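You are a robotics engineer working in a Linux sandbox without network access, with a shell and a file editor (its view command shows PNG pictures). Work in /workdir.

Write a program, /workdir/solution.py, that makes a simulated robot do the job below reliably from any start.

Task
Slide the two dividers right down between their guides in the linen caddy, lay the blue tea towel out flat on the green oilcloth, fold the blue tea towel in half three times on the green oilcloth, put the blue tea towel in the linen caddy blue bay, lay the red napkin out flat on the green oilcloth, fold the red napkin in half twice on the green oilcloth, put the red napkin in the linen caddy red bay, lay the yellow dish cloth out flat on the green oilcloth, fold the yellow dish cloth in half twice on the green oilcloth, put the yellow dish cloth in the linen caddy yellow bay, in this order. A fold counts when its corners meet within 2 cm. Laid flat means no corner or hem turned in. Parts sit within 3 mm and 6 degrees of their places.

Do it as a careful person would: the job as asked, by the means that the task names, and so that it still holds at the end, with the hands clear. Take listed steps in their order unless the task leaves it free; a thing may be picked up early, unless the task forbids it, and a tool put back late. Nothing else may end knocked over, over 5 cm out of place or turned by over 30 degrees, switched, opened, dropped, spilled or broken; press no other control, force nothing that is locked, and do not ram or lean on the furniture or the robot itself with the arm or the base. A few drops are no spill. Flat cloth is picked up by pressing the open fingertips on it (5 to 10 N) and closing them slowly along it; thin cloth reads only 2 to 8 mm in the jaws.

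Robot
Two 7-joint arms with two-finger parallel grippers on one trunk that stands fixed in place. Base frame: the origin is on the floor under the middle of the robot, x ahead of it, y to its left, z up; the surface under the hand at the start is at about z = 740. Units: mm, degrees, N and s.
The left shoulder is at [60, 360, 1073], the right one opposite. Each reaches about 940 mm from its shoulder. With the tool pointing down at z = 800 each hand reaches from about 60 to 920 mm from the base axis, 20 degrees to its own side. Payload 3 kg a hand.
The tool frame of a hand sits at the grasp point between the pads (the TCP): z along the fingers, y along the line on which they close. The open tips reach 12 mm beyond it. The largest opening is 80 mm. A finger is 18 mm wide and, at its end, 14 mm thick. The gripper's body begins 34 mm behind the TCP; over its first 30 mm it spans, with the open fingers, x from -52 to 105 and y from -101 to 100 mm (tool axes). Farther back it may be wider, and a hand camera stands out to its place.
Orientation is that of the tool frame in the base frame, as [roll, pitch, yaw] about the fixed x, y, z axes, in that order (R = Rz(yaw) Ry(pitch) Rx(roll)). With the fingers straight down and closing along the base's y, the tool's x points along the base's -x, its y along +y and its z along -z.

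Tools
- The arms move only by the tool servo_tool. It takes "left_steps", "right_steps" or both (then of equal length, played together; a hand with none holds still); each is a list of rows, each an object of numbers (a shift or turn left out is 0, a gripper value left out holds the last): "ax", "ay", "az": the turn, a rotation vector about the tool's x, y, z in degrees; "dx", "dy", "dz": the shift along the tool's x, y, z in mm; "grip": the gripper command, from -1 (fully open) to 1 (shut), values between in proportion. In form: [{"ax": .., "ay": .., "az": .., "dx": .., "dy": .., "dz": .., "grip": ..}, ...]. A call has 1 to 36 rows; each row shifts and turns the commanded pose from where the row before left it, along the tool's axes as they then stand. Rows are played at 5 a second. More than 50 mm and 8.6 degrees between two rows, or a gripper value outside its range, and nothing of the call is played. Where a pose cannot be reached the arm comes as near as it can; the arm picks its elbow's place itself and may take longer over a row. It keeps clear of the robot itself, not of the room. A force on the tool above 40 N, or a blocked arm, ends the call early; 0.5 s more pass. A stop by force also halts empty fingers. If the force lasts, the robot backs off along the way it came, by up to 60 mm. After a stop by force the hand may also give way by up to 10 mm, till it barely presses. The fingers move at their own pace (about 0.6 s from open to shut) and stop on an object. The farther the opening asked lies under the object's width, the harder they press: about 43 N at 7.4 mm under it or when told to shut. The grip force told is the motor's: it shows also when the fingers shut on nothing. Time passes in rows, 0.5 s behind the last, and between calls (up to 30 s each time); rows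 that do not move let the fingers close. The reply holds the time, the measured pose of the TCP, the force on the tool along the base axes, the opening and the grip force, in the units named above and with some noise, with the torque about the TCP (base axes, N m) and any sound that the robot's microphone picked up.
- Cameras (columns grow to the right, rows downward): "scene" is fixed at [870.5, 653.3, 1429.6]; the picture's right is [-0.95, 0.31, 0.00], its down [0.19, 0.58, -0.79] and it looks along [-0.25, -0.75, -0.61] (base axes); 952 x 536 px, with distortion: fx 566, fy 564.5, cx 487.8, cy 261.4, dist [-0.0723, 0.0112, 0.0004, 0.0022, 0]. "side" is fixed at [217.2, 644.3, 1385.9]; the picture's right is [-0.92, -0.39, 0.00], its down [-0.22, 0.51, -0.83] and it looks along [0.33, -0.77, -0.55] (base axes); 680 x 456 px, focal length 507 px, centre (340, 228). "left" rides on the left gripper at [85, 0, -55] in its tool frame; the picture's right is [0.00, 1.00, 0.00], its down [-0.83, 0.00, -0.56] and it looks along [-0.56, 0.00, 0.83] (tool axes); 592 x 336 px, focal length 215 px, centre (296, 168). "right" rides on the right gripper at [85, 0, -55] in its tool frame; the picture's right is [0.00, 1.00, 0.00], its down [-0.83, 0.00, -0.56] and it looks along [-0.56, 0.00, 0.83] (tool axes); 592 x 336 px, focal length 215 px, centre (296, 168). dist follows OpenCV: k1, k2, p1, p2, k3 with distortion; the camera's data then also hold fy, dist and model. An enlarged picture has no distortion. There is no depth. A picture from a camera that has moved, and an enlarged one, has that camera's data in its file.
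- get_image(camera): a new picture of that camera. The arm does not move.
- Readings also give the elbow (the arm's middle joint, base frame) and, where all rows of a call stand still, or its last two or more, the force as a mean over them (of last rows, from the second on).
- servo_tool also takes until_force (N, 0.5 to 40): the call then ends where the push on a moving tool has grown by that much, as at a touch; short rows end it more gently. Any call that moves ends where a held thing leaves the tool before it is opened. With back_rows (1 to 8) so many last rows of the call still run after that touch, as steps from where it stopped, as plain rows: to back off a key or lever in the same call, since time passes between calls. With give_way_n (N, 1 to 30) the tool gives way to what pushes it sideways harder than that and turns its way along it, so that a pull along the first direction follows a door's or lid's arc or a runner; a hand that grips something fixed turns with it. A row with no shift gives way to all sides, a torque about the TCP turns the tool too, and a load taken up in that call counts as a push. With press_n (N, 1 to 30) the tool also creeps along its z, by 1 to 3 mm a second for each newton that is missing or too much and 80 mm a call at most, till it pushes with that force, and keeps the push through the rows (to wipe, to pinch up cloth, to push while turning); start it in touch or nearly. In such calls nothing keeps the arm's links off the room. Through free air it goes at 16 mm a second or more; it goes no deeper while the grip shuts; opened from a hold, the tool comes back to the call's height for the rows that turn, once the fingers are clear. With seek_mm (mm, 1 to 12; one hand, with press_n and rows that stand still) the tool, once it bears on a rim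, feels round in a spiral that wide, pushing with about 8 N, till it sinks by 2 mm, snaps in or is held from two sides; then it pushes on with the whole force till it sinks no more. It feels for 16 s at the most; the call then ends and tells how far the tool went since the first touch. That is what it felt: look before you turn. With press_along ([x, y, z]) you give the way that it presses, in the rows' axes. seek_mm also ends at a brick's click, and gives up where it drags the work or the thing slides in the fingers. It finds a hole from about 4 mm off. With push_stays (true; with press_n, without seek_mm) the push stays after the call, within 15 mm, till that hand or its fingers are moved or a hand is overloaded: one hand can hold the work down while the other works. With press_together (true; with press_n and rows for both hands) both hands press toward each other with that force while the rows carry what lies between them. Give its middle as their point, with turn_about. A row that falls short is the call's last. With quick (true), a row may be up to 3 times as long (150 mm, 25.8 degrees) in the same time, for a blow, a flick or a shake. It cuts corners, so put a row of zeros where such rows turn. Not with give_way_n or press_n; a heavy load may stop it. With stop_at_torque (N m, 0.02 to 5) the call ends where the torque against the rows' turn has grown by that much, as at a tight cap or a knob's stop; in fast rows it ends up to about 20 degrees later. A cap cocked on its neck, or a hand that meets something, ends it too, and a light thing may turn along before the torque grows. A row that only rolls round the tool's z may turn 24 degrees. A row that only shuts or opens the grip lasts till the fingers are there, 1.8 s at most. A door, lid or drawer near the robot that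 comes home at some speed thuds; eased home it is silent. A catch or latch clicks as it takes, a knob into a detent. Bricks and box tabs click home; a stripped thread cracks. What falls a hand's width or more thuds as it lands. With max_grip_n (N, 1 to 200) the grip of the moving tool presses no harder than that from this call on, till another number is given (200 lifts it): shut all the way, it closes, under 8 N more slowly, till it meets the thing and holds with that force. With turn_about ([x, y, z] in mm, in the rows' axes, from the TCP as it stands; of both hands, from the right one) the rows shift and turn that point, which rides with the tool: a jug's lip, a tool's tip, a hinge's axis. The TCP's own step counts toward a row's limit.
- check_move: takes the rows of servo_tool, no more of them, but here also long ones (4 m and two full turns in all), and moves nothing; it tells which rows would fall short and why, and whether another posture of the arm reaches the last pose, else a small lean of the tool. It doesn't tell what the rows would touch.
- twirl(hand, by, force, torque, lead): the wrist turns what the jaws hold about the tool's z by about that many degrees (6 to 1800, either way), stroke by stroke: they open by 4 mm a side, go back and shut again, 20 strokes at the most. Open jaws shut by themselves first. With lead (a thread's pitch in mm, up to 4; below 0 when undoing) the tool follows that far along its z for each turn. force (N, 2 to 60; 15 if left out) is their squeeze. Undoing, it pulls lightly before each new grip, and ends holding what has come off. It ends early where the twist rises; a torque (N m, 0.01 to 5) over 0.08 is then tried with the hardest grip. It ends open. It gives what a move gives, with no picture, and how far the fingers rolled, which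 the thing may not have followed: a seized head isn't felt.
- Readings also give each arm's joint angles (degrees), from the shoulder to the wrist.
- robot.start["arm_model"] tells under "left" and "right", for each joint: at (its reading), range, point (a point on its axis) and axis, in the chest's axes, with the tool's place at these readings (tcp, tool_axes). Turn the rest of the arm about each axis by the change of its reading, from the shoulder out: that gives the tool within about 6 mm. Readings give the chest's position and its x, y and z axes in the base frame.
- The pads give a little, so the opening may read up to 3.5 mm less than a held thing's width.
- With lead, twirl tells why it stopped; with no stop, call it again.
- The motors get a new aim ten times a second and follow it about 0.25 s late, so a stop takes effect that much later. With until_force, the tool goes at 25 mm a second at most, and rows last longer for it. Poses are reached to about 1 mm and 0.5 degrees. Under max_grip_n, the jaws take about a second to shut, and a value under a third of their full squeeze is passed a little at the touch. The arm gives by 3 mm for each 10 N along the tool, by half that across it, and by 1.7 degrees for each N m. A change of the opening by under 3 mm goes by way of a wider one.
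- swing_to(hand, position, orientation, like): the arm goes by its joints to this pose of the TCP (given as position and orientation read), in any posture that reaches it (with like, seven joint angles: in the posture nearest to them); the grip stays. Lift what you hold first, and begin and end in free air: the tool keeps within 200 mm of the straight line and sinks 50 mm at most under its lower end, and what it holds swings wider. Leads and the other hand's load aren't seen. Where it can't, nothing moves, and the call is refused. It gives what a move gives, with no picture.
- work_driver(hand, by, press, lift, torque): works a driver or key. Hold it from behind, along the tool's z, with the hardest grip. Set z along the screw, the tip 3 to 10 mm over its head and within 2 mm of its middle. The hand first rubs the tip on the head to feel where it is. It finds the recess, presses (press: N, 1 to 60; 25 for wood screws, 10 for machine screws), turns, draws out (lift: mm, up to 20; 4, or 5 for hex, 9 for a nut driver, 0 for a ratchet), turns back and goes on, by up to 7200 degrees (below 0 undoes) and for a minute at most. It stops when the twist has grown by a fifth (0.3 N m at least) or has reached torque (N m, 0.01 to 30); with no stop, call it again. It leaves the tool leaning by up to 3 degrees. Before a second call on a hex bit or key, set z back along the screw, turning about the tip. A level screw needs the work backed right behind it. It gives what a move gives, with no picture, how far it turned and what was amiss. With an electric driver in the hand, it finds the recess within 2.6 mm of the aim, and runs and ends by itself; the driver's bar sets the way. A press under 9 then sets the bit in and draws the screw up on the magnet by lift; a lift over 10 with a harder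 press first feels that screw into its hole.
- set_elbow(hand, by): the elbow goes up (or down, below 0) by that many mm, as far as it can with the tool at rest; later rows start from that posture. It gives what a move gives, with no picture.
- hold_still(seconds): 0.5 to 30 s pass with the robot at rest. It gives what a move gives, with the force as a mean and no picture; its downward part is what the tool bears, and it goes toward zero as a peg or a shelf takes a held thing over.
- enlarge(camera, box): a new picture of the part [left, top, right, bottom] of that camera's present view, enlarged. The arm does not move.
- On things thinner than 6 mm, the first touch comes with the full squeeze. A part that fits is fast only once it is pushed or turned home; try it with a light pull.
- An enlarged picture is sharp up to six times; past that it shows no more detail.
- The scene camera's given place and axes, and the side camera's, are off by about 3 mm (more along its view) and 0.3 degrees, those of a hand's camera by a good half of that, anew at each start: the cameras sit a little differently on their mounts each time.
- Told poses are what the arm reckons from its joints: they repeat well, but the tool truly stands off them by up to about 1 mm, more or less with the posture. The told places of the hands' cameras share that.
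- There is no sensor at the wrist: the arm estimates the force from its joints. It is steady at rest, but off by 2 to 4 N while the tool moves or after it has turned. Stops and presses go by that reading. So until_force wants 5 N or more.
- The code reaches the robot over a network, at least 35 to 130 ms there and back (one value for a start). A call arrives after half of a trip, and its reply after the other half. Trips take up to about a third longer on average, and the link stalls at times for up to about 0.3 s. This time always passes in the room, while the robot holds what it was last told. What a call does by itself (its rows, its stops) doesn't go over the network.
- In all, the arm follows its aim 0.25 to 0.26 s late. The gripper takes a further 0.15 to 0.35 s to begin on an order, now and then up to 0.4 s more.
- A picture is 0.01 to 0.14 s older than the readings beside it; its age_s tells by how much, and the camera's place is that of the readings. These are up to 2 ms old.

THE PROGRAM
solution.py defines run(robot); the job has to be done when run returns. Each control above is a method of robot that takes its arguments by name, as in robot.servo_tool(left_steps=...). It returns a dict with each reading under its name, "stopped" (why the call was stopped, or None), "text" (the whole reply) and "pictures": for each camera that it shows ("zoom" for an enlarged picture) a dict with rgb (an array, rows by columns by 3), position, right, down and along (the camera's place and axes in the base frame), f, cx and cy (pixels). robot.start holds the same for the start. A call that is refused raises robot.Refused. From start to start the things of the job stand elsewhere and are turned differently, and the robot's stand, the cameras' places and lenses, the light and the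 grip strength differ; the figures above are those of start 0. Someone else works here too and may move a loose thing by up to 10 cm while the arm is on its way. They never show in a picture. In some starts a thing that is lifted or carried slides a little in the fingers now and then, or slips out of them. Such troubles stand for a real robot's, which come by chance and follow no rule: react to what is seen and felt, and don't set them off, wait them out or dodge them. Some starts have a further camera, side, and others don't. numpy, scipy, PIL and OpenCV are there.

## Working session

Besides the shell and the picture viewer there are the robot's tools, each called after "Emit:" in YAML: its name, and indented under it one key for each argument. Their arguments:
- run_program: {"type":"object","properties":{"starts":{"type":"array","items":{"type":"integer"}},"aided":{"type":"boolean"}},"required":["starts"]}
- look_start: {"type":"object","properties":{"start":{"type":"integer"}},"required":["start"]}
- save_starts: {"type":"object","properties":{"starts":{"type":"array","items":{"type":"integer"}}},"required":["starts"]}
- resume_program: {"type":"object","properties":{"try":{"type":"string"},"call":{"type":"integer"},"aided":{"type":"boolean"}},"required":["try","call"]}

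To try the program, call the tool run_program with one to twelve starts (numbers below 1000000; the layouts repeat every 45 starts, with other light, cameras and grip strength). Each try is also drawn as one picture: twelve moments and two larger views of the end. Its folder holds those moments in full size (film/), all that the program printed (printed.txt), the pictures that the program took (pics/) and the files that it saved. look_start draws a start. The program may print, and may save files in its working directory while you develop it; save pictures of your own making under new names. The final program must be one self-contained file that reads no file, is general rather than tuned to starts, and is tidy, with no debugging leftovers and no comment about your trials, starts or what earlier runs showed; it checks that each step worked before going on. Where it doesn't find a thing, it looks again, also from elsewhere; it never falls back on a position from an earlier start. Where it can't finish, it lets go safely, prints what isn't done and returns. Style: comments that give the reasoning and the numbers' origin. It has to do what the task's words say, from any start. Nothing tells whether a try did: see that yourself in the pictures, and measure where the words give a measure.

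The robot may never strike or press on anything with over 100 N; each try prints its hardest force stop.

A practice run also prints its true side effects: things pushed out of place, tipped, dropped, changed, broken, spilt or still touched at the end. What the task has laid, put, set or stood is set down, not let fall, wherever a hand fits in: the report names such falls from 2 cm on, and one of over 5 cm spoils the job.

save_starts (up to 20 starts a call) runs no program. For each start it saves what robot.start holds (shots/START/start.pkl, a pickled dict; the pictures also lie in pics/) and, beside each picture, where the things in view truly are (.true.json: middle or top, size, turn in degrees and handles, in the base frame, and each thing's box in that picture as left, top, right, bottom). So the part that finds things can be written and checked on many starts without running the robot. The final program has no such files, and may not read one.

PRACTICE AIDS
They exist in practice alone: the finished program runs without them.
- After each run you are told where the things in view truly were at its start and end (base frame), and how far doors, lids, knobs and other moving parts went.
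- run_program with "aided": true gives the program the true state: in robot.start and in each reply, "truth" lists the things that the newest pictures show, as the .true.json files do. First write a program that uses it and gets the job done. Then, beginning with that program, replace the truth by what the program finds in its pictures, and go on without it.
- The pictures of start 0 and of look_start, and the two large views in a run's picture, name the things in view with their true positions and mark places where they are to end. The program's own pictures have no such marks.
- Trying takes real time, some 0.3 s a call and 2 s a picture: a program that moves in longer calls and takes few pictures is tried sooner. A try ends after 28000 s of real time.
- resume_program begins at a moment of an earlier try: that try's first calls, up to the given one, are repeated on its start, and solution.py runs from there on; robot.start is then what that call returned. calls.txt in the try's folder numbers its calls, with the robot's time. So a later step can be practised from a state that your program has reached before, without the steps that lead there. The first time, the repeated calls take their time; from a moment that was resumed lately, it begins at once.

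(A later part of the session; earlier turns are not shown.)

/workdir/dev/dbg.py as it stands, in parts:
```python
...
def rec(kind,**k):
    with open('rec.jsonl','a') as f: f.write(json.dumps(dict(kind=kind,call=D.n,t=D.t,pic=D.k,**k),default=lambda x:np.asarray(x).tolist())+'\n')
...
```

```bash
cd /workdir && cat > dev/an20.py <<'E'
import json,sys,glob,re,numpy as np
run=sys.argv[1]
for d in sorted(glob.glob(f'runs/{run}_start*'),key=lambda s:int(s.split('start')[1])):
    R=[json.loads(l) for l in open(d+'/rec.jsonl')]
    out=[]
    for r in R:
        if r['kind']=='look':
            o=r['opt']; a=o.get('act','-')
            if 'release' in o and a[0] in 'AD': a+=f"r{o['release']}"
            if 'trouble' in o: a+='!'
            out.append(f"{a}>[{r['pic']+1}]{r['share']:.2f}")
        elif r['kind']=='flat': out.append('**FLAT**')
        elif r['kind']=='fold': out.append(f"<{r['errs']}>".replace(' ',''))
    print(d.split('_')[1],' '.join(out))
E
python3 dev/an20.py 020; grep -h -E "STOP|SHORT|TROUBLE|WITHDRAW|LETGO|Error|Traceback" runs/020_start*/log.txt | sed 's/^\[[^]]*\] //' | cut -c1-60 | sort | uniq -c | sort -rn | head -40; tail -12 runs/020_start12/log.txt
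```

```text
start2 ->[1]0.23 drape>[2]0.29 drape>[3]0.37 D0.47>[4]0.47 A0.93r1>[5]0.80 A1.46r1>[6]0.84 A1.52r0>[7]0.77 A1.43r1>[8]0.86 brush>[9]0.94 brush>[10]0.94 A1.48r1>[11]0.92 brush>[12]0.94 A1.47r2>[13]0.92 brush>[14]0.94 A1.39r1>[15]0.82 A1.16r1>[16]0.82 A1.39r2>[17]0.89 brush>[18]0.94 A1.45r1>[19]0.77 A1.52r1>[20]0.75 A1.00r1>[21]0.77 A1.53r1>[22]0.73 A1.00r2>[23]0.73 A1.00r2>[24]0.70 A1.00r1>[25]0.72 A1.00r2!>[26]0.68 A0.82r1>[27]0.75 A1.50r1>[28]0.82 A1.30r2>[29]0.86 brush>[30]0.84 A1.53r2>[31]0.83 A1.36r2>[32]0.75 A1.48r1>[33]0.78 A1.25r0>[34]0.88 brush>[35]0.92 A1.37r0>[36]0.81 A1.40r0>[37]0.86 brush>[38]0.94 A1.46r2>[39]0.86 brush>[40]0.94
start3 ->[1]0.25 drape>[2]0.35 D0.59!>[3]0.34 D0.49!>[4]0.32 D0.45!>[5]0.32 D0.40>[6]0.96 brush>[7]0.96 A1.45r0>[8]0.97 brush>[9]0.97 **FLAT** P1>[15]0.49 <[12,17,405,406,413,414]> M2>[18]0.26 <[51,58,90,109,137,192]> M4>[21]0.16 <[15,59,60,74,119,133]> done>[24]0.16 drape>[25]0.23 drape>[26]0.37 A0.47r2>[27]0.73 D0.63>[28]0.81 A1.29r0>[29]0.86 brush>[30]0.96 A1.47r1>[31]0.96 brush>[32]0.96 brush>[33]0.96 A1.47r0>[34]0.97 brush>[35]0.97 **FLAT** M1>[37]0.49 <[6,14,397,401,410,415]> P2>[42]0.25 <[7,15,30,36,44,50]> M4>[45]0.25 drape>[46]0.20 drape>[47]0.35 D0.49>[48]0.44 A0.89r0>[49]0.48 D0.51>[50]0.37 D0.51>[51]0.42 D0.43>[52]0.68 A0.93r1>[53]0.95 brush>[54]0.95 A1.46r1>[55]0.94 brush>[56]0.95 A1.44r2>[57]0.94 brush>[58]0.95 A1.47r0>[59]0.95 brush>[60]0.96 **FLAT** M1>[62]0.93 brush>[63]0.94 A1.48r2>[64]0.96 brush>[65]0.96 A1.46r2>[66]0.96 brush>[67]0.96 **FLAT** M1>[69]0.45 <[9,12,390,394,398,402]> M2>[72]0.22 <[16,105,112,117,132,149]> P4>[77]0.14 <[18,99,102,114,132,163]>
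start5 ->[1]0.25 drape>[2]0.49 D0.46>[3]0.52 D0.64>[4]0.23 drape>[5]0.43 D0.40>[6]0.92 brush>[7]0.91 A1.31r2>[8]0.98 **FLAT** P1>[14]0.50 <[9,17,238,246,249,257]> P2>[19]0.33 <[9,23,30,152,172,181]> done>[22]0.33 D0.43>[23]0.49 A1.00r2>[24]0.97 **FLAT** P1>[30]0.48 <[9,29,223,224,248,250]> M2>[33]0.29 <[11,23,23,44,49,66]> done>[36]0.29 drape>[37]0.46 A0.82r1>[38]0.95 brush>[39]0.95 A1.44r0>[40]0.98 **FLAT** P1>[46]0.51 <[10,30,248,248,256,257]> P2>[51]0.27 <[8,19,19,19,24,27]> done>[54]0.27 drape>[55]0.28 drape>[56]0.52 A0.44r1>[57]0.65 A0.72r1>[58]0.96 brush>[59]0.96 A1.49r1>[60]0.95 brush>[61]0.96 **FLAT** M1>[63]0.50 <[1,8,244,245,252,253]> P2>[68]0.25 <[3,3,6,6,7,9]> done>[71]0.25 drape>[72]0.48 A0.55r2>[73]0.51 A0.93r2>[74]0.56 A1.00r2>[75]0.51 A1.00r1>[76]0.49 drape>[77]0.54 A0.48r1>[78]0.89 brush>[79]0.93 brush>[80]0.90 A1.11r0>[81]0.92 brush>[82]0.97 A1.43r1>[83]0.97 brush>[84]0.99 A1.44r1>[85]0.98 brush>[86]0.98 **FLAT** M1>[88]0.50 <[9,12,239,247,248,256]> P2>[93]0.31 <[9,13,19,140,144,153]>
start7 ->[1]0.13 ->[1]0.29 drape>[2]0.36 D0.50>[3]0.52 A1.00r2>[4]0.94 brush>[5]0.94 A1.48r2>[6]0.85 brush>[7]0.94 A1.34r2>[8]0.94 brush>[9]0.95 brush>[10]0.95 A1.45r1>[11]0.80 A1.51r1>[12]0.86 brush>[13]0.92 A1.40r0>[14]0.79 A1.36r2>[15]0.84 brush>[16]0.85 A1.47r0>[17]0.77 A1.42r2>[18]0.86 brush>[19]0.88 A1.43r2>[20]0.79 A1.36r2>[21]0.85 brush>[22]0.87 A1.37r2>[23]0.86 brush>[24]0.94 A1.35r2>[25]0.95 brush>[26]0.96 A1.47r2>[27]0.89 brush>[28]0.88 A1.52r2>[29]0.82 A1.43r1>[30]0.87 brush>[31]0.86 A1.14!>[32]0.17 drape>[33]0.25 drape!>[34]0.25 D0.36!>[35]0.23 drape>[36]0.27 drape>[37]0.31 A0.44r1>[38]0.38 A0.57r2>[39]0.36 A0.59r1>[40]0.51
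start12 ->[1]0.20 drape>[2]0.30 D0.48>[3]0.47 A0.70r1>[4]0.87
start15 ->[1]0.23 drape>[2]0.23 drape>[3]0.31 D0.51>[4]0.54 A0.58r2>[5]0.79 A0.56r2>[6]0.90 A0.70!>[7]0.24 D0.37>[8]0.28 drape>[9]0.37 D0.37>[10]0.64 D0.41>[11]0.58 D0.57!>[12]0.58 D0.40>[13]0.43 A0.72r0>[14]0.75 A0.89r1>[15]0.94 brush>[16]0.95 A1.37r1>[17]0.97 brush>[18]0.97 A1.50r0>[19]0.86 brush>[20]0.97 A1.48r2>[21]0.96 A1.46r1>[22]0.95 brush>[23]0.96 A1.42r1>[24]0.96 brush>[25]0.97 brush>[26]0.97 A1.51r2>[27]0.97 brush>[28]0.98 **FLAT** M1>[30]0.50 <[5,10,406,409,411,414]> P2>[35]0.25 <[6,10,13,16,17,19]> P4>[40]0.09 drape!>[41]0.08 drape>[42]0.20 drape>[43]0.34 D0.40>[44]0.66 A1.00r0>[45]0.80 A1.26r1>[46]0.97 brush>[47]0.97 A1.45r1>[48]0.90 brush>[49]0.90 A1.49r0>[50]0.85 brush>[51]0.99 **FLAT** P1>[57]0.45 <[3,24,379,382,403,406]> M2>[60]0.25 <[11,13,19,23,27,36]> M4>[63]0.14 <[6,7,13,35,36,38]>
start16 ->[1]0.06 ->[1]0.24 drape>[2]0.36 A0.44r1>[3]0.72 A1.00r2>[4]0.89 brush>[5]0.90 A1.23!>[6]0.19 drape>[7]0.31 A0.50r1>[8]0.57 A0.94!>[9]0.17 drape>[10]0.52 D0.48!>[11]0.16 drape>[12]0.28 drape>[13]0.33 A0.44r2>[14]0.39 A0.55!>[15]0.19 drape>[16]0.37 D0.45!>[17]0.38 D0.43>[18]0.36 A0.88!>[19]0.35 A0.61!>[20]0.34 D0.38!>[21]0.33 drape>[22]0.32 A0.47r0>[23]0.42 A0.72!>[24]0.41 A0.49r2>[25]0.81 A1.26r0>[26]0.90 brush>[27]0.92 A1.46r0>[28]0.90 brush>[29]0.93 A1.42!>[30]0.19 drape>[31]0.38 D0.56>[32]0.38 D0.68>[33]0.90 brush>[34]0.92 A1.45r0>[35]0.89 brush>[36]0.93 A1.24r2>[37]0.93 brush>[38]0.93 A1.49r2>[39]0.93 brush>[40]0.93
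start18 ->[1]0.23 drape>[2]0.36 D0.31>[3]0.53 D0.56>[4]0.90 brush>[5]0.89 A1.28r0>[6]0.97 **FLAT** P1>[12]0.50 <[14,19,383,391,402,410]> P2>[17]0.24 <[6,17,20,60,78,80]> P4>[22]0.11 drape!>[23]0.11 -!>[23]0.11 -!>[23]0.11 -!>[23]0.11 -!>[23]0.11 -!>[23]0.11 -!>[23]0.11 -!>[23]0.11 -!>[23]0.11 -!>[23]0.11 -!>[23]0.11 -!>[23]0.11 -!>[23]0.11 -!>[23]0.11 -!>[23]0.11 -!>[23]0.11 -!>[23]0.11 -!>[23]0.11 -!>[23]0.11 -!>[23]0.11 -!>[23]0.11 -!>[23]0.11 -!>[23]0.11 -!>[23]0.11 -!>[23]0.11 -!>[23]0.11 -!>[23]0.11 -!>[23]0.11 -!>[23]0.11 -!>[23]0.11 -!>[23]0.11 -!>[23]0.11 -!>[23]0.11 -!>[23]0.11 -!>[23]0.11 -!>[23]0.11 -!>[23]0.11 -!>[23]0.11 -!>[23]0.11 -!>[23]0.11 -!>[23]0.11 -!>[23]0.11 -!>[23]0.11 -!>[23]0.11 -!>[23]0.11 -!>[23]0.11 -!>[23]0.11 -!>[23]0.11 -!>[23]0.11 -!>[23]0.11 -!>[23]0.11 -!>[23]0.11 -!>[23]0.11 -!>[23]0.11 -!>[23]0.11
start20 ->[1]0.25 drape>[2]0.58 D0.48>[3]0.48 A1.00r1>[4]0.87 brush>[5]0.92 A1.49r1>[6]0.98 **FLAT** P1>[12]0.47 <[8,24,239,246,248,255]> P2>[17]0.25 <[6,7,22,25,27,30]> done>[20]0.25 drape>[21]0.38 D0.40>[22]0.47 A1.00r1>[23]0.93 brush>[24]0.96 A1.41r1>[25]0.98 brush>[26]0.98 A1.52r1>[27]0.93 brush>[28]0.92 brush>[29]0.94 A1.39r1>[30]0.98 **FLAT** M1>[32]0.50 <[5,31,246,251,255,260]> M2>[35]0.28 <[17,17,31,37,40,52]> done>[38]0.28 drape!>[39]0.29 drape>[40]0.46 A0.78r1>[41]0.40 drape!>[42]0.35 drape>[43]0.41 D0.51>[44]0.54 A1.00r0>[45]0.90 brush>[46]0.95 brush>[47]0.96 A1.42r2>[48]0.94 brush>[49]0.95 A1.50r0>[50]0.92 brush>[51]0.95 A1.52r2>[52]0.89 brush>[53]0.88 A1.52r1>[54]0.81 A1.52r1>[55]0.97 brush>[56]0.97 **FLAT** P1>[62]0.49 <[5,12,246,249,251,254]> P2>[67]0.28 <[12,42,52,171,177,185]>
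start23 ->[1]0.38 drape>[2]0.55 A0.82!>[3]0.55 D0.44>[4]0.59 A1.00r2>[5]0.97 brush>[6]0.97 **FLAT** P1>[12]0.48 <[4,8,241,242,249,251]> M2>[15]0.49 A0.93r1>[16]0.56 A1.00r1>[17]0.53 A1.00!>[18]0.51 A0.91r2>[19]0.52 A1.00r2>[20]0.52 drape>[21]0.33 D0.50>[22]0.45 A0.61r0>[23]0.46 D0.57>[24]0.47 A0.49r2>[25]0.42 A0.72r2>[26]0.47 A1.00r1>[27]0.46 drape>[28]0.44 D0.44>[29]0.50 A0.92r2>[30]0.82 A1.24r2>[31]0.94 brush>[32]0.98 A1.49r2>[33]0.96 brush>[34]0.97 A1.44r1>[35]0.85 brush>[36]0.86 A1.49r1>[37]0.96 brush>[38]0.97 A1.40r2>[39]0.96 brush>[40]0.97 A1.49r0>[41]0.94 brush>[42]0.96 A1.47r1>[43]0.97 brush>[44]0.98 A1.50r2>[45]0.95 brush>[46]0.99 A1.44r2>[47]0.99 brush>[48]0.99 **FLAT** P1>[54]0.50 <[5,46,223,226,244,248]> P2>[59]0.30 <[1,37,37,79,80,92]> done>[62]0.30 drape>[63]0.37 A0.71!>[64]0.37 drape>[65]0.49 D0.49>[66]0.52 D0.47>[67]0.53 D0.52>[68]0.49 D0.69>[69]0.76
start29 ->[1]0.16 ->[1]0.27 drape>[2]0.30 drape>[3]0.61 A0.54r2>[4]0.76 A1.33r1>[5]0.80 A1.22r2>[6]0.92 brush>[7]0.94 A1.37r0>[8]0.85 brush>[9]0.85 brush>[10]0.93 A0.85r1>[11]0.93 brush>[12]0.94 A1.34r1>[13]0.93 brush>[14]0.94 A1.36r1>[15]0.84 A1.34r2>[16]0.94 brush>[17]0.95 brush>[18]0.95 A1.35r1>[19]0.85 brush>[20]0.85 A1.43r1>[21]0.93 brush>[22]0.94 A1.34r1>[23]0.85 brush>[24]0.92 A1.45r2>[25]0.86 brush>[26]0.94 A1.37r0>[27]0.88 brush>[28]0.92 A1.42r0>[29]0.84 A1.36r2>[30]0.94 brush>[31]0.95 A1.46r1>[32]0.85 brush>[33]0.85 brush>[34]0.86 A1.36r2!>[35]0.92 brush>[36]0.95 A1.49r2>[37]0.88 brush>[38]0.87 A1.51r1>[39]0.79 A1.48r2>[40]0.88
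start37 ->[1]0.25 drape>[2]0.31 A0.51r2>[3]0.59 -!>[3]0.58 -!>[3]0.58 -!>[3]0.59 -!>[3]0.58 -!>[3]0.59 A0.75r1>[4]0.95 brush>[5]0.95 A1.45r1>[6]0.90 brush>[7]0.88 A1.53!>[8]0.28 D0.37>[9]0.53 A0.64r2>[10]0.76 A0.56!>[11]0.16 drape>[12]0.35 D0.48>[13]0.66 A1.00r1>[14]0.95 brush>[15]0.95 **FLAT** M1>[17]0.48 <[1,9,405,406,415,416]> M2>[20]0.45 A0.92r2>[21]0.55 D0.59>[22]0.68 A1.00r2>[23]0.94 brush>[24]0.94 A1.39r1>[25]0.95 brush>[26]0.95 A1.53r1>[27]0.94 brush>[28]0.95 brush>[29]0.95 A1.50r2>[30]0.89 brush>[31]0.87 A1.53r0>[32]0.79 A1.50r2>[33]0.86 brush>[34]0.96 A1.50r2>[35]0.94 brush>[36]0.94 brush>[37]0.94 A1.48r1>[38]0.94 brush>[39]0.95 A1.47r2>[40]0.96 brush>[41]0.97 **FLAT**
     60 TROUBLE the blue tea towel was not found
      9 TROUBLE the cloth slipped out
      8 TROUBLE the pinch missed
      5 TROUBLE fold pinch missed
      2 TROUBLE the arms would meet
      2 TROUBLE stopped in row 8 (left hand): the force on the tool 
      2 TROUBLE stopped in row 7 (right hand): the force on the tool
      2 STOP servo_tool row 8 (left hand): the force on the tool pas
      2 STOP servo_tool row 7 (right hand): the force on the tool pa
      2 STOP servo_tool row 7 (left hand): the force on the tool pas
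      2 STOP servo_tool row 4 (left hand): the held thing left the t
      1 WITHDRAW an arm fell short
      1 TypeError: expected non-empty vector for x
      1 Traceback (most recent call last):
      1 TROUBLE stopped in row 7 (left hand): the force on the tool 
      1 TROUBLE stopped in row 6 (left hand): the force on the tool 
      1 TROUBLE stopped in row 5 (right hand): the force on the tool
      1 TROUBLE stopped in row 4 (right hand): the force on the tool
      1 TROUBLE stopped in row 3 (right hand): the force on the tool
      1 TROUBLE stopped in row 3 (left hand): the force on the tool 
      1 TROUBLE stopped in row 2 (right hand): the force on the tool
      1 TROUBLE stopped in row 10 (right hand): the force on the too
      1 STOP servo_tool row 6 (left hand): the force on the tool pas
      1 STOP servo_tool row 5 (right hand): the held thing left the 
      1 STOP servo_tool row 5 (right hand): the force on the tool pa
      1 STOP servo_tool row 4 (right hand): the force on the tool pa
      1 STOP servo_tool row 3 (right hand): the held thing left the 
      1 STOP servo_tool row 3 (right hand): the force on the tool pa
      1 STOP servo_tool row 3 (left hand): the force on the tool pas
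      1 STOP servo_tool row 2 (right hand): the force on the tool pa
      1 STOP servo_tool row 10 (right hand): the force on the tool p
      1 STOP servo_tool row 1 (right hand): the force on the tool pa
      1 SHORT {'left': (array([ 579.8,   99.8, 1106.2]), 0.0, array(
      1 LETGO stopped in row 7 (left hand): the force on the tool pa
      1     raise TypeError("expected non-empty vector for x")
         ~~~~^^^^^^^
  File "solution.py", line 1224, in main
    sight=sp.lay_flat(cloth,8); rec('flat')
  File "solution.py", line 1094, in lay_flat
    frame = Frame(sight.ring)
  File "solution.py", line 605, in __init__
    slope, offset = np.polyfit(along[chosen], depth[chosen], 1)
                    ~~~~~~~~~~^^^^^^^^^^^^^^^^^^^^^^^^^^^^^^^^^
    raise TypeError("expected non-empty vector for x")
TypeError: expected non-empty vector for x
```

```bash
cd /workdir && cat dev/looks.py && python3 dev/looks.py 020 250 look 2:4-33
```

```text
#!/usr/bin/env python3
"""looks.py run width tag starts... : one row per start"""
import sys,glob,cv2,numpy as np
run,w,tag=sys.argv[1],int(sys.argv[2]),sys.argv[3]; rows=[]; cols=int(2000//w)
for s in sys.argv[4:]:
    s,_,rng=s.partition(':'); fs=sorted(glob.glob(f'runs/{run}_start{s}/v*_{tag}.jpg'))
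    if rng: a,b=map(int,rng.split('-')); fs=[f for f in fs if a<=int(f.split('/v')[-1][:3])<=b]
    ims=[]
    for f in fs:
        im=cv2.imread(f); im=cv2.resize(im,(w,int(im.shape[0]*w/im.shape[1])),interpolation=cv2.INTER_AREA); cv2.putText(im,s+':'+f.split('/v')[-1][:3].lstrip('0'),(2,12),0,0.4,(0,255,255)); ims.append(im)
    for i in range(0,len(ims),cols):
        r=ims[i:i+cols]; H=max(x.shape[0] for x in r); rows.append(np.hstack([np.pad(x,((0,H-x.shape[0]),(0,0),(0,0))) for x in r]))
W=max(r.shape[1] for r in rows); cv2.imwrite('view/a.png',np.vstack([np.pad(r,((0,0),(0,W-r.shape[1]),(0,0))) for r in rows]))
```

View /workdir/view/a.png

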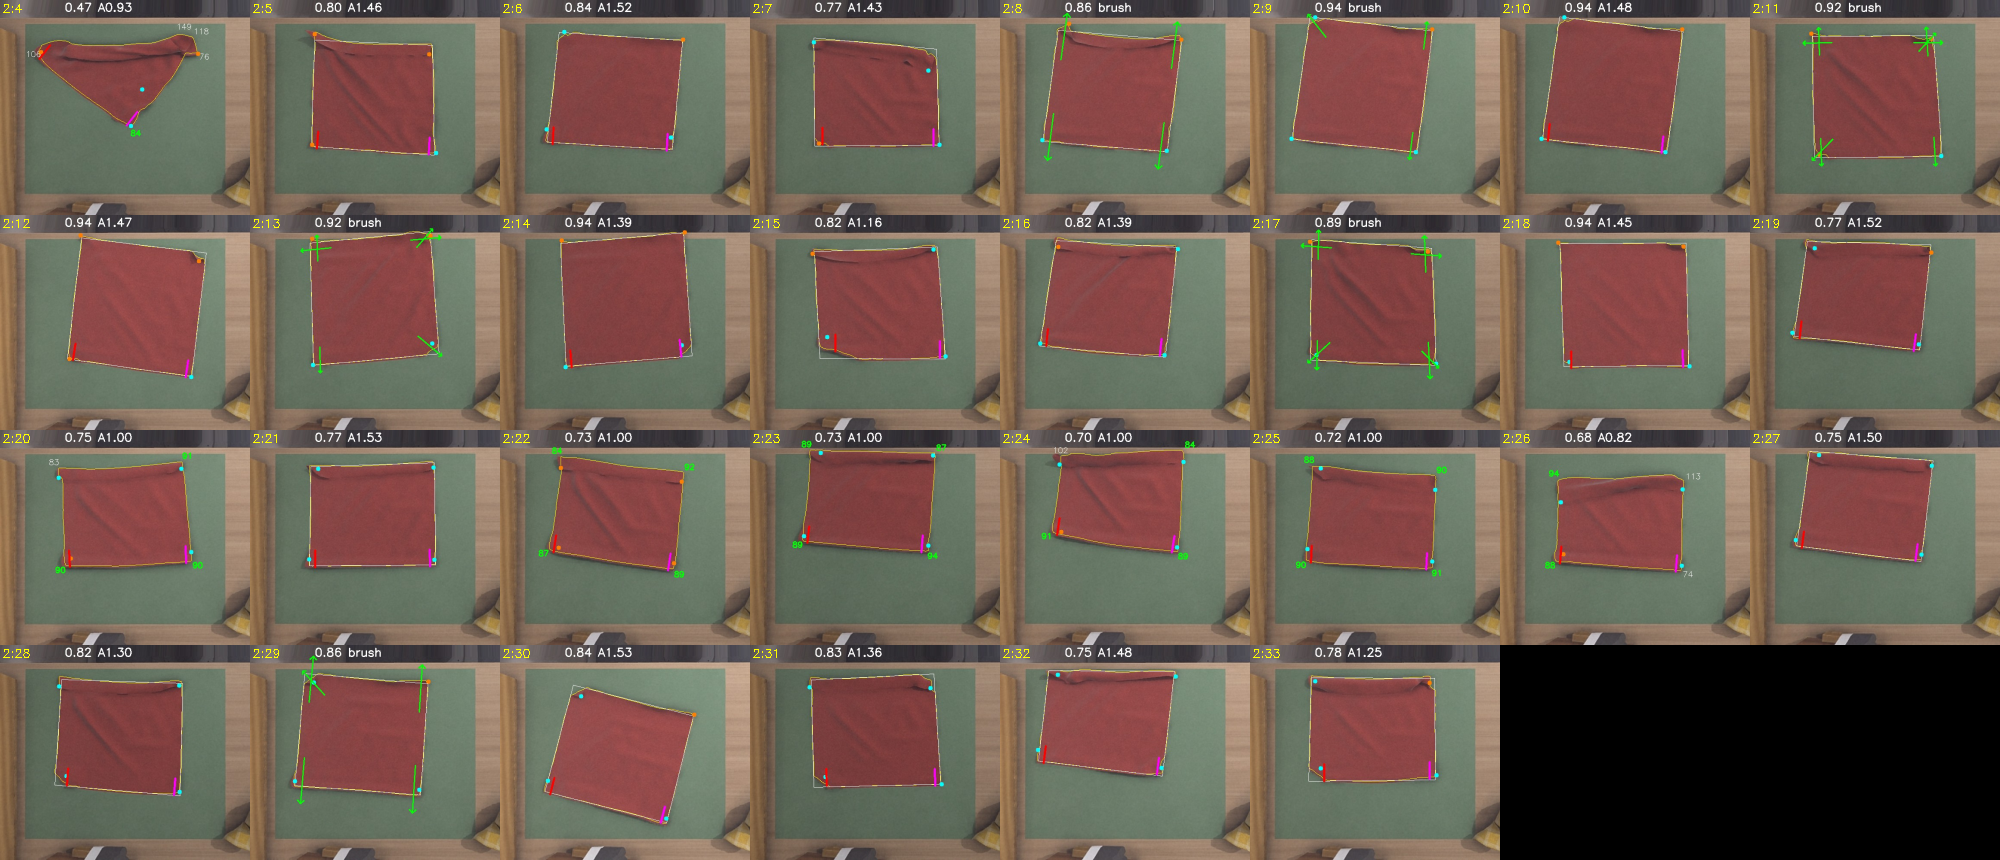

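```bash
cd /workdir && cat > dev/an21.py <<'E'
import json,sys,glob,re,numpy as np
np.set_printoptions(precision=0,suppress=True,linewidth=200)
run=sys.argv[1]
for d in sorted(glob.glob(f'runs/{run}_start*'),key=lambda s:int(s.split('start')[1])):
    R=[json.loads(l) for l in open(d+'/rec.jsonl')]
    rows=[]
    for i,r in enumerate(R):
        if r['kind']=='look' and r['truth'] and r['share']>0.9 and i+1<len(R) and R[i+1]['kind']=='frame':
            c=np.array(r['truth']['own_corners']); s=np.linalg.norm(np.roll(c,-1,0)-c,axis=1)
            rows.append((r['truth']['lies_open'],r['share'],r['pic']+1,s,c[:,2]-740,np.array(R[i+1]['lengths']),np.array(R[i+1]['missing']),r['truth']['top_z'],r['name']))
    rows.sort(key=lambda x:-x[1])
    print(d)
    for x in rows[:3]: print('  ',x[-1],x[0],round(x[1],3),*x[2:-1])
print(json.dumps(R[0]['truth']))
E
python3 dev/an21.py 020; grep -n "press_n" dev/e*.py dev/x_*.py old/* | cut -c1-230
```

```text
runs/020_start2
   red 0.98 0.944 38 [287. 292. 286. 284.] [13.  1.  1. 14.] [294. 286. 288. 288.] [7. 3. 2. 7.] 756.0
   red 0.99 0.944 12 [271. 282. 289. 286.] [ 1. 16.  9.  7.] [291. 290. 292. 284.] [ 6.  2. 15.  0.] 756.0
   red 0.98 0.942 14 [263. 275. 295. 287.] [8. 1. 1. 8.] [294. 287. 287. 287.] [ 2. 17.  1.  2.] 752.0
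runs/020_start3
   blue 0.99 0.974 35 [416. 293. 409. 291.] [8. 1. 1. 8.] [415. 297. 411. 288.] [3. 3. 2. 2.] 753.0
   blue 0.98 0.971 9 [414. 285. 407. 281.] [14. 14.  9. 10.] [415. 293. 414. 289.] [3. 5. 4. 3.] 754.0
   blue 0.98 0.968 8 [413. 277. 407. 281.] [14. 16.  9. 10.] [414. 294. 414. 287.] [2. 6. 6. 8.] 756.0
runs/020_start5
   yellow 1.0 0.985 84 [245. 248. 255. 243.] [12. 17.  4.  1.] [262. 256. 251. 254.] [ 2. 11.  1.  7.] 757.0
   yellow 1.0 0.983 40 [249. 253. 254. 253.] [1. 1. 9. 1.] [255. 258. 255. 253.] [4. 5. 6. 0.] 752.0
   yellow 1.0 0.98 8 [253. 252. 249. 252.] [13.  7.  2. 11.] [255. 257. 255. 251.] [1. 4. 3. 4.] 753.0
runs/020_start7
   red 0.98 0.959 26 [290. 285. 290. 289.] [13.  4.  6.  4.] [293. 289. 292. 291.] [3. 6. 1. 9.] 754.0
   red 0.97 0.952 9 [288. 281. 288. 287.] [13. 21.  1. 10.] [293. 287. 293. 290.] [ 4.  8.  2. 10.] 761.0
   red 0.97 0.952 10 [288. 282. 289. 288.] [13. 21.  1.  9.] [292. 287. 292. 290.] [ 4.  8.  2. 10.] 761.0
runs/020_start12
runs/020_start15
   blue 0.98 0.986 51 [403. 290. 410. 283.] [14.  2. 15.  9.] [417. 299. 414. 289.] [6. 5. 0. 4.] 755.0
   blue 0.99 0.978 28 [415. 293. 411. 290.] [1. 1. 1. 1.] [415. 292. 411. 294.] [6. 4. 2. 2.] 754.0
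   blue 0.98 0.973 26 [410. 291. 406. 284.] [10.  9. 11. 16.] [408. 292. 417. 294.] [0. 5. 1. 5.] 756.0
runs/020_start16
   red 0.96 0.935 40 [285. 290. 280. 287.] [ 1.  8.  4. 13.] [296. 280. 289. 286.] [4. 9. 3. 6.] 753.0
   red 0.96 0.932 38 [273. 281. 288. 284.] [17.  8.  7.  1.] [291. 281. 291. 286.] [ 3.  4. 11.  7.] 757.0
   red 0.95 0.929 39 [280. 284. 279. 284.] [ 1.  9.  4. 13.] [296. 279. 289. 285.] [ 4. 12.  2.  6.] 753.0
runs/020_start18
   blue 0.95 0.968 6 [411. 281. 413. 286.] [ 5.  5. 16. 14.] [415. 292. 411. 291.] [0. 7. 6. 5.] 756.0
runs/020_start20
   yellow 0.99 0.985 6 [242. 256. 252. 257.] [ 1. 16. 12.  1.] [257. 259. 255. 250.] [4. 4. 4. 3.] 756.0
   yellow 0.99 0.981 26 [253. 251. 244. 244.] [10.  1. 12. 20.] [254. 253. 258. 256.] [ 0.  3.  4. 12.] 760.0
   yellow 0.98 0.98 25 [253. 251. 243. 243.] [10.  1. 12. 19.] [254. 254. 256. 256.] [ 0.  3.  3. 11.] 759.0
runs/020_start23
   yellow 1.0 0.989 46 [256. 252. 247. 248.] [ 2. 12.  1. 18.] [257. 256. 255. 255.] [10.  3.  2.  0.] 758.0
   yellow 1.0 0.987 48 [257. 254. 247. 254.] [8. 1. 8. 1.] [258. 255. 254. 255.] [2. 3. 0. 7.] 752.0
   yellow 0.99 0.986 47 [257. 254. 245. 254.] [8. 1. 8. 1.] [259. 255. 254. 254.] [2. 3. 0. 8.] 753.0
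runs/020_start29
   red 0.99 0.954 36 [286. 283. 288. 295.] [ 2. 20. 13.  1.] [294. 286. 290. 292.] [ 3.  4.  2. 13.] 760.0
   red 0.99 0.948 18 [270. 270. 268. 270.] [ 1.  1.  1. 19.] [296. 288. 290. 288.] [19.  4. 16.  0.] 759.0
   red 0.98 0.946 31 [279. 280. 287. 294.] [ 1. 19. 13.  1.] [293. 290. 290. 287.] [ 6.  4.  2. 16.] 759.0
runs/020_start37
   blue 0.99 0.965 41 [411. 282. 414. 291.] [11. 24.  1.  1.] [412. 288. 412. 293.] [6. 2. 0. 6.] 764.0
   blue 0.96 0.96 34 [417. 284. 404. 272.] [ 1.  2. 15. 15.] [413. 285. 411. 312.] [ 3.  2.  1. 25.] 758.0
   blue 0.98 0.956 40 [396. 262. 413. 281.] [13. 19.  1.  1.] [414. 284. 412. 291.] [ 7.  4.  0. 19.] 759.0
{"name": "blue tea towel", "centre": [537.0, -37.0, 759.0], "corners": [[435.0, -25.0, 746.0], [537.0, -165.0, 741.0], [669.0, -44.0, 742.0], [555.0, 71.0, 752.0]], "top_z": 807.0, "own_corners": [[537.0, -165.0, 741.0], [492.0, -54.0, 741.0], [553.0, 59.0, 741.0], [669.0, -44.0, 742.0]], "lies_open": 0.26}
dev/e1.py:11:    g.grip('right',[50,50,50,40,30,20,10,0,0,0],press_n=7); g.log('closed','right',B)
dev/e13.py:6:        s.a.move({o:shifted(go[o],UP*-44)},speed=150); s.a.play({o:[s.a.pose(o)]*2},press_n=10,push_stays=True)
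dev/e13.py:8:    if press: s.a.play({h:[s.a.pose(h)]*2},press_n=press); z=s.a.pose(h).p[2]
dev/e13.py:10:    s.a.play({h:[Pose(at(p+(q-p)*(i+1)/n,z),R) for i in range(n)]},**(dict(press_n=press) if press else {}))
dev/e6.py:13:        s.a.grip(['left'],[G,G],press_n=7); p=s.a.pose('left'); z0=p.p[2]
dev/e6.py:16:        s.a.play({'left':[shifted(p,at(inw*mode*(G-g)/2,0)) for g in gaps]},gaps,press_n=7); s.a.rest(0.5)
dev/e8.py:8:        s.a.grip(HANDS,[G,G],press_n=F); p=s.a.poses(); t0=D.t
dev/e8.py:10:        s.a.play({h:[shifted(p[h],vec(0,0.15*(i%2*2-1)*(n>1),0)) for i in range(n)] for h in HANDS},gaps,press_n=F); t1=D.t; s.a.rest(0.5)
dev/e8.py:12:        s.a.play({h:[s.a.pose(h)] for h in HANDS},[G+6],press_n=F)
dev/x_common.py:73:        hands=list(st); s.a.grip(hands,[gap,gap],press_n=press); p=s.a.poses(hands); z0=[p[h].p[2] for h in hands]
dev/x_common.py:75:        s.a.play({h:[shifted(p[h],at(ways[h]*(gap-g)/2,0)) for g in gaps] for h in hands},gaps,press_n=press)
dev/x_common.py:176:                if mode==4: s.a.grip(HANDS,[44,44],press_n=5)
dev/x_div.py:36:            r=a.call('servo_tool',right_steps=[{'dz':0.0}]*3,press_n=12,seek_mm=4); say('seek',r['text'][:260].split('time_s')[0],a.pose(R).p)
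dev/x_fold.py:21:    a.grip(hands,[G,G],press_n=press); a.grip(hands,[G-x for x in np.linspace(4,G*0.7,steps)]+[0,0],press_n=press); D.opt['gaps']=[a.gap(h) for h in hands]grep: old/dev: Is a directory
grep: old/src: Is a directory
```

```bash
cd /workdir && cat > dev/an22.py <<'E'
import json,sys,glob,re,numpy as np
np.set_printoptions(precision=0,suppress=True,linewidth=200)
run=sys.argv[1]; rows=[]
for d in sorted(glob.glob(f'runs/{run}_start*'),key=lambda s:int(s.split('start')[1])):
    R=[json.loads(l) for l in open(d+'/rec.jsonl')]
    for r in R:
        if r['kind'] in('fold','foldtrouble'):
            o=r['opt']; rows.append((o.get('act'),d.split('start')[1],r.get('name'),r['pic'],{k:o[k] for k in o if k in('G','press','steps','run','pace','bite','scoop','short','arc','release','gaps','upgap')},r.get('errs'),round(r.get('ratio',0),2),r.get('why','')[:30],r.get('top')))
for x in sorted(rows,key=lambda x:str(x[0])): print(*[str(y).replace("'",'').replace(', ',',').replace(': ','=') for y in x])
E
python3 dev/an22.py 020
```

```text
M1 3 blue 38 {gaps=[3.5,2.7],upgap=[3.1,2.7],run=120,pace=2.4} [6,14,397,401,410,415] 0.5  768.0
M1 3 None 61 {gaps=[2.7,0.0]} None 0 fold pinch missed None
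M1 3 blue 70 {gaps=[4.3,1.6],upgap=[3.9,1.6],run=60,pace=2.4} [9,12,390,394,398,402] 0.47  780.0
M1 5 yellow 64 {gaps=[3.0,3.0],upgap=[3.0,3.0],run=120,pace=2.4} [1,8,244,245,252,253] 0.52  761.0
M1 5 yellow 89 {gaps=[3.0,3.0],upgap=[3.0,3.0],run=120,pace=2.4} [9,12,239,247,248,256] 0.52  759.0
M1 15 blue 31 {gaps=[2.8,2.8],upgap=[2.8,2.8],run=60,pace=1.4} [5,10,406,409,411,414] 0.51  761.0
M1 20 yellow 33 {gaps=[3.2,2.9],upgap=[2.9,2.9],run=120,pace=2.4} [5,31,246,251,255,260] 0.51  759.0
M1 37 blue 18 {gaps=[2.9,2.9],upgap=[2.8,2.8],run=120,pace=2.4} [1,9,405,406,415,416] 0.51  762.0
M1 37 None 42 {gaps=[0.6,2.4]} None 0 fold pinch missed None
M2 3 blue 19 {G=50,press=14,steps=4,gaps=[7.8],upgap=[2.0],run=120,pace=1.4} [51,58,90,109,137,192] 0.53  787.0
M2 3 blue 73 {G=50,press=14,steps=4,gaps=[5.9],upgap=[2.0],run=60,pace=2.4} [16,105,112,117,132,149] 0.5  783.0
M2 5 yellow 34 {G=70,press=22,steps=4,gaps=[3.7],upgap=[3.7],run=60,pace=1.4} [11,23,23,44,49,66] 0.6  767.0
M2 15 blue 61 {G=50,press=14,steps=4,gaps=[3.2],upgap=[3.2],run=60,pace=2.4} [11,13,19,23,27,36] 0.56  775.0
M2 20 yellow 36 {G=70,press=22,steps=4,gaps=[3.2],upgap=[3.2],run=120,pace=1.4} [17,17,31,37,40,52] 0.56  770.0
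M2 23 None 14 {G=50,press=7,steps=8,gaps=[0.0]} None 0 fold pinch missed None
M2 37 None 19 {G=70,press=22,steps=8,gaps=[64.8]} None 0 fold pinch missed None
M4 3 blue 22 {G=50,press=22,steps=8,gaps=[7.8],upgap=[6.6],run=60,pace=2.4} [15,59,60,74,119,133] 0.6  797.0
M4 3 None 44 {G=50,press=7,steps=4,gaps=[0.0]} None 0 fold pinch missed None
M4 15 blue 64 {G=70,press=7,steps=4,gaps=[12.4],upgap=[10.6],run=120,pace=2.4} [6,7,13,35,36,38] 0.57  788.0
P1 3 blue 16 {bite=38,gaps=[3.1,2.7],short=10,arc=0.65,release=1} [12,17,405,406,413,414] 0.51  755.0
P1 5 yellow 15 {bite=38,gaps=[2.2,2.6],short=22,arc=0.65,release=2} [9,17,238,246,249,257] 0.51  757.0
P1 5 yellow 31 {bite=38,gaps=[4.4,2.6],short=10,arc=0.9,release=1} [9,29,223,224,248,250] 0.5  758.0
P1 5 yellow 47 {bite=26,gaps=[2.2,2.2],short=10,arc=0.9,release=1} [10,30,248,248,256,257] 0.52  758.0
P1 15 blue 58 {bite=38,gaps=[2.6,3.0],short=22,arc=0.65,release=1} [3,24,379,382,403,406] 0.46  764.0
P1 18 blue 13 {bite=38,gaps=[2.8,2.5],short=22,arc=0.65,release=1} [14,19,383,391,402,410] 0.52  760.0
P1 20 yellow 13 {bite=26,gaps=[2.9,1.8],short=10,arc=0.65,release=1} [8,24,239,246,248,255] 0.48  762.0
P1 20 yellow 63 {bite=38,gaps=[2.9,2.9],short=22,arc=0.9,release=1} [5,12,246,249,251,254] 0.5  758.0
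P1 23 yellow 13 {bite=38,gaps=[3.2,2.8],short=22,arc=0.65,release=1} [4,8,241,242,249,251] 0.5  757.0
P1 23 yellow 55 {bite=26,gaps=[1.8,2.0],short=22,arc=0.9,release=2} [5,46,223,226,244,248] 0.5  758.0
P2 3 blue 43 {bite=38,scoop=1.0,gaps=[3.5],short=10,arc=0.9,release=1} [7,15,30,36,44,50] 0.52  762.0
P2 5 yellow 20 {bite=26,scoop=1.0,gaps=[3.3],short=22,arc=0.9,release=2} [9,23,30,152,172,181] 0.66  770.0
P2 5 yellow 52 {bite=26,scoop=1.0,gaps=[6.3],short=10,arc=0.9,release=2} [8,19,19,19,24,27] 0.53  763.0
P2 5 yellow 69 {bite=38,scoop=1.0,gaps=[6.3],short=22,arc=0.65,release=2} [3,3,6,6,7,9] 0.5  759.0
P2 5 yellow 94 {bite=26,scoop=0.6,gaps=[4.1],short=10,arc=0.65,release=1} [9,13,19,140,144,153] 0.61  778.0
P2 15 blue 36 {bite=38,scoop=1.0,gaps=[3.2],short=10,arc=0.65,release=2} [6,10,13,16,17,19] 0.51  762.0
P2 18 blue 18 {bite=26,scoop=1.0,gaps=[2.2],short=10,arc=0.9,release=1} [6,17,20,60,78,80] 0.47  771.0
P2 20 yellow 18 {bite=26,scoop=0.6,gaps=[3.2],short=10,arc=0.9,release=1} [6,7,22,25,27,30] 0.53  772.0
P2 20 yellow 68 {bite=26,scoop=1.0,gaps=[2.5],short=22,arc=0.65,release=1} [12,42,52,171,177,185] 0.58  780.0
P2 23 yellow 60 {bite=38,scoop=1.0,gaps=[2.8],short=10,arc=0.65,release=2} [1,37,37,79,80,92] 0.6  771.0
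P4 3 blue 78 {bite=26,scoop=0.6,gaps=[2.3],short=10,arc=0.65,release=2} [18,99,102,114,132,163] 0.64  796.0
P4 15 None 39 {bite=38,scoop=0.6,gaps=[8.4],short=10,arc=0.65,release=2} None 0 stopped in row 7 (right hand): None
P4 18 None 21 {bite=26,scoop=0.6,gaps=[3.5],short=22,arc=0.65,release=1} None 0 stopped in row 5 (right hand): None
```

```bash
cd /workdir && sed -n 165,190p dev/x_common.py | cut -c1-260; python3 dev/looks.py 020 400 f 15 5 && cp view/a.png view/b.png && python3 dev/looks.py 020 400 t 15 5:1-70
```

```text
        end=station(O[0]+d*(depth/2-12 if side else min(150,depth/2+20)),TABLE+TIP+low,w)
        def curve(t):
            drop=np.interp(t,(0,0.3,1),(0,42/(top-TABLE-TIP-low),1)) if side else 1-(1-t)**1.15
            return {h:Stance(at(hg[h].blend(end[h],t).spot,top+(end[h].spot[2]-top)*drop),end[h].yaw,end[h].pitch) for h in HANDS}
        s.stances(curve,2.6); fw=vec(d,0,0)
        if mode==1: s.a.follow({h:[end[h].moved(fw*g/2).pose for g in (10,20,30,40,50)] for h in HANDS},[10,20,30,40,50])
        else: s.a.grip(HANDS,[44])
        if mode in (2,4):
            a={h:x.moved(UP*-3+fw*0) for h,x in end.items()}; b={h:x.moved(fw*42) for h,x in a.items()}
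            if all(reaches(h,x.pose) for h,x in b.items()):
                s.a.move(poses_of(a),poses_of(b),speed=70)
                if mode==4: s.a.grip(HANDS,[44,44],press_n=5)
            else: s.opt['release']=0
        s.opt['d']=d
    def lone(s,name,h,st):
        L,W=SIZE[name]; n=math.hypot(L,W)*0.95; O=s.O; sd=SIDE[h]; yaw=-sd*30+s.rng.uniform(-50,50)
        a=Stance(at(O+vec(90,sd*150),TABLE+n+20),yaw,0); b=Stance(at(O+vec(-110,-sd*165),TABLE+TIP+15),yaw,0)
        up=st._replace(spot=at(st.spot,TABLE+n*0.9))
        def near(x):
            while not reaches(h,x.pose,5): x=x.moved(at(unit(SHOULDER[h]-x.spot),0)*8)
            return x
        up,a,b=near(up),near(a),near(b)
        s.go({h:st},{h:up},1.6); s.go({h:up},{h:a},1.6); s.go({h:a},{h:b},2.6); s.a.grip([h],[50])
    def single(s,name,hands=HANDS):
        opts=[]
        for v in s.vs:
```

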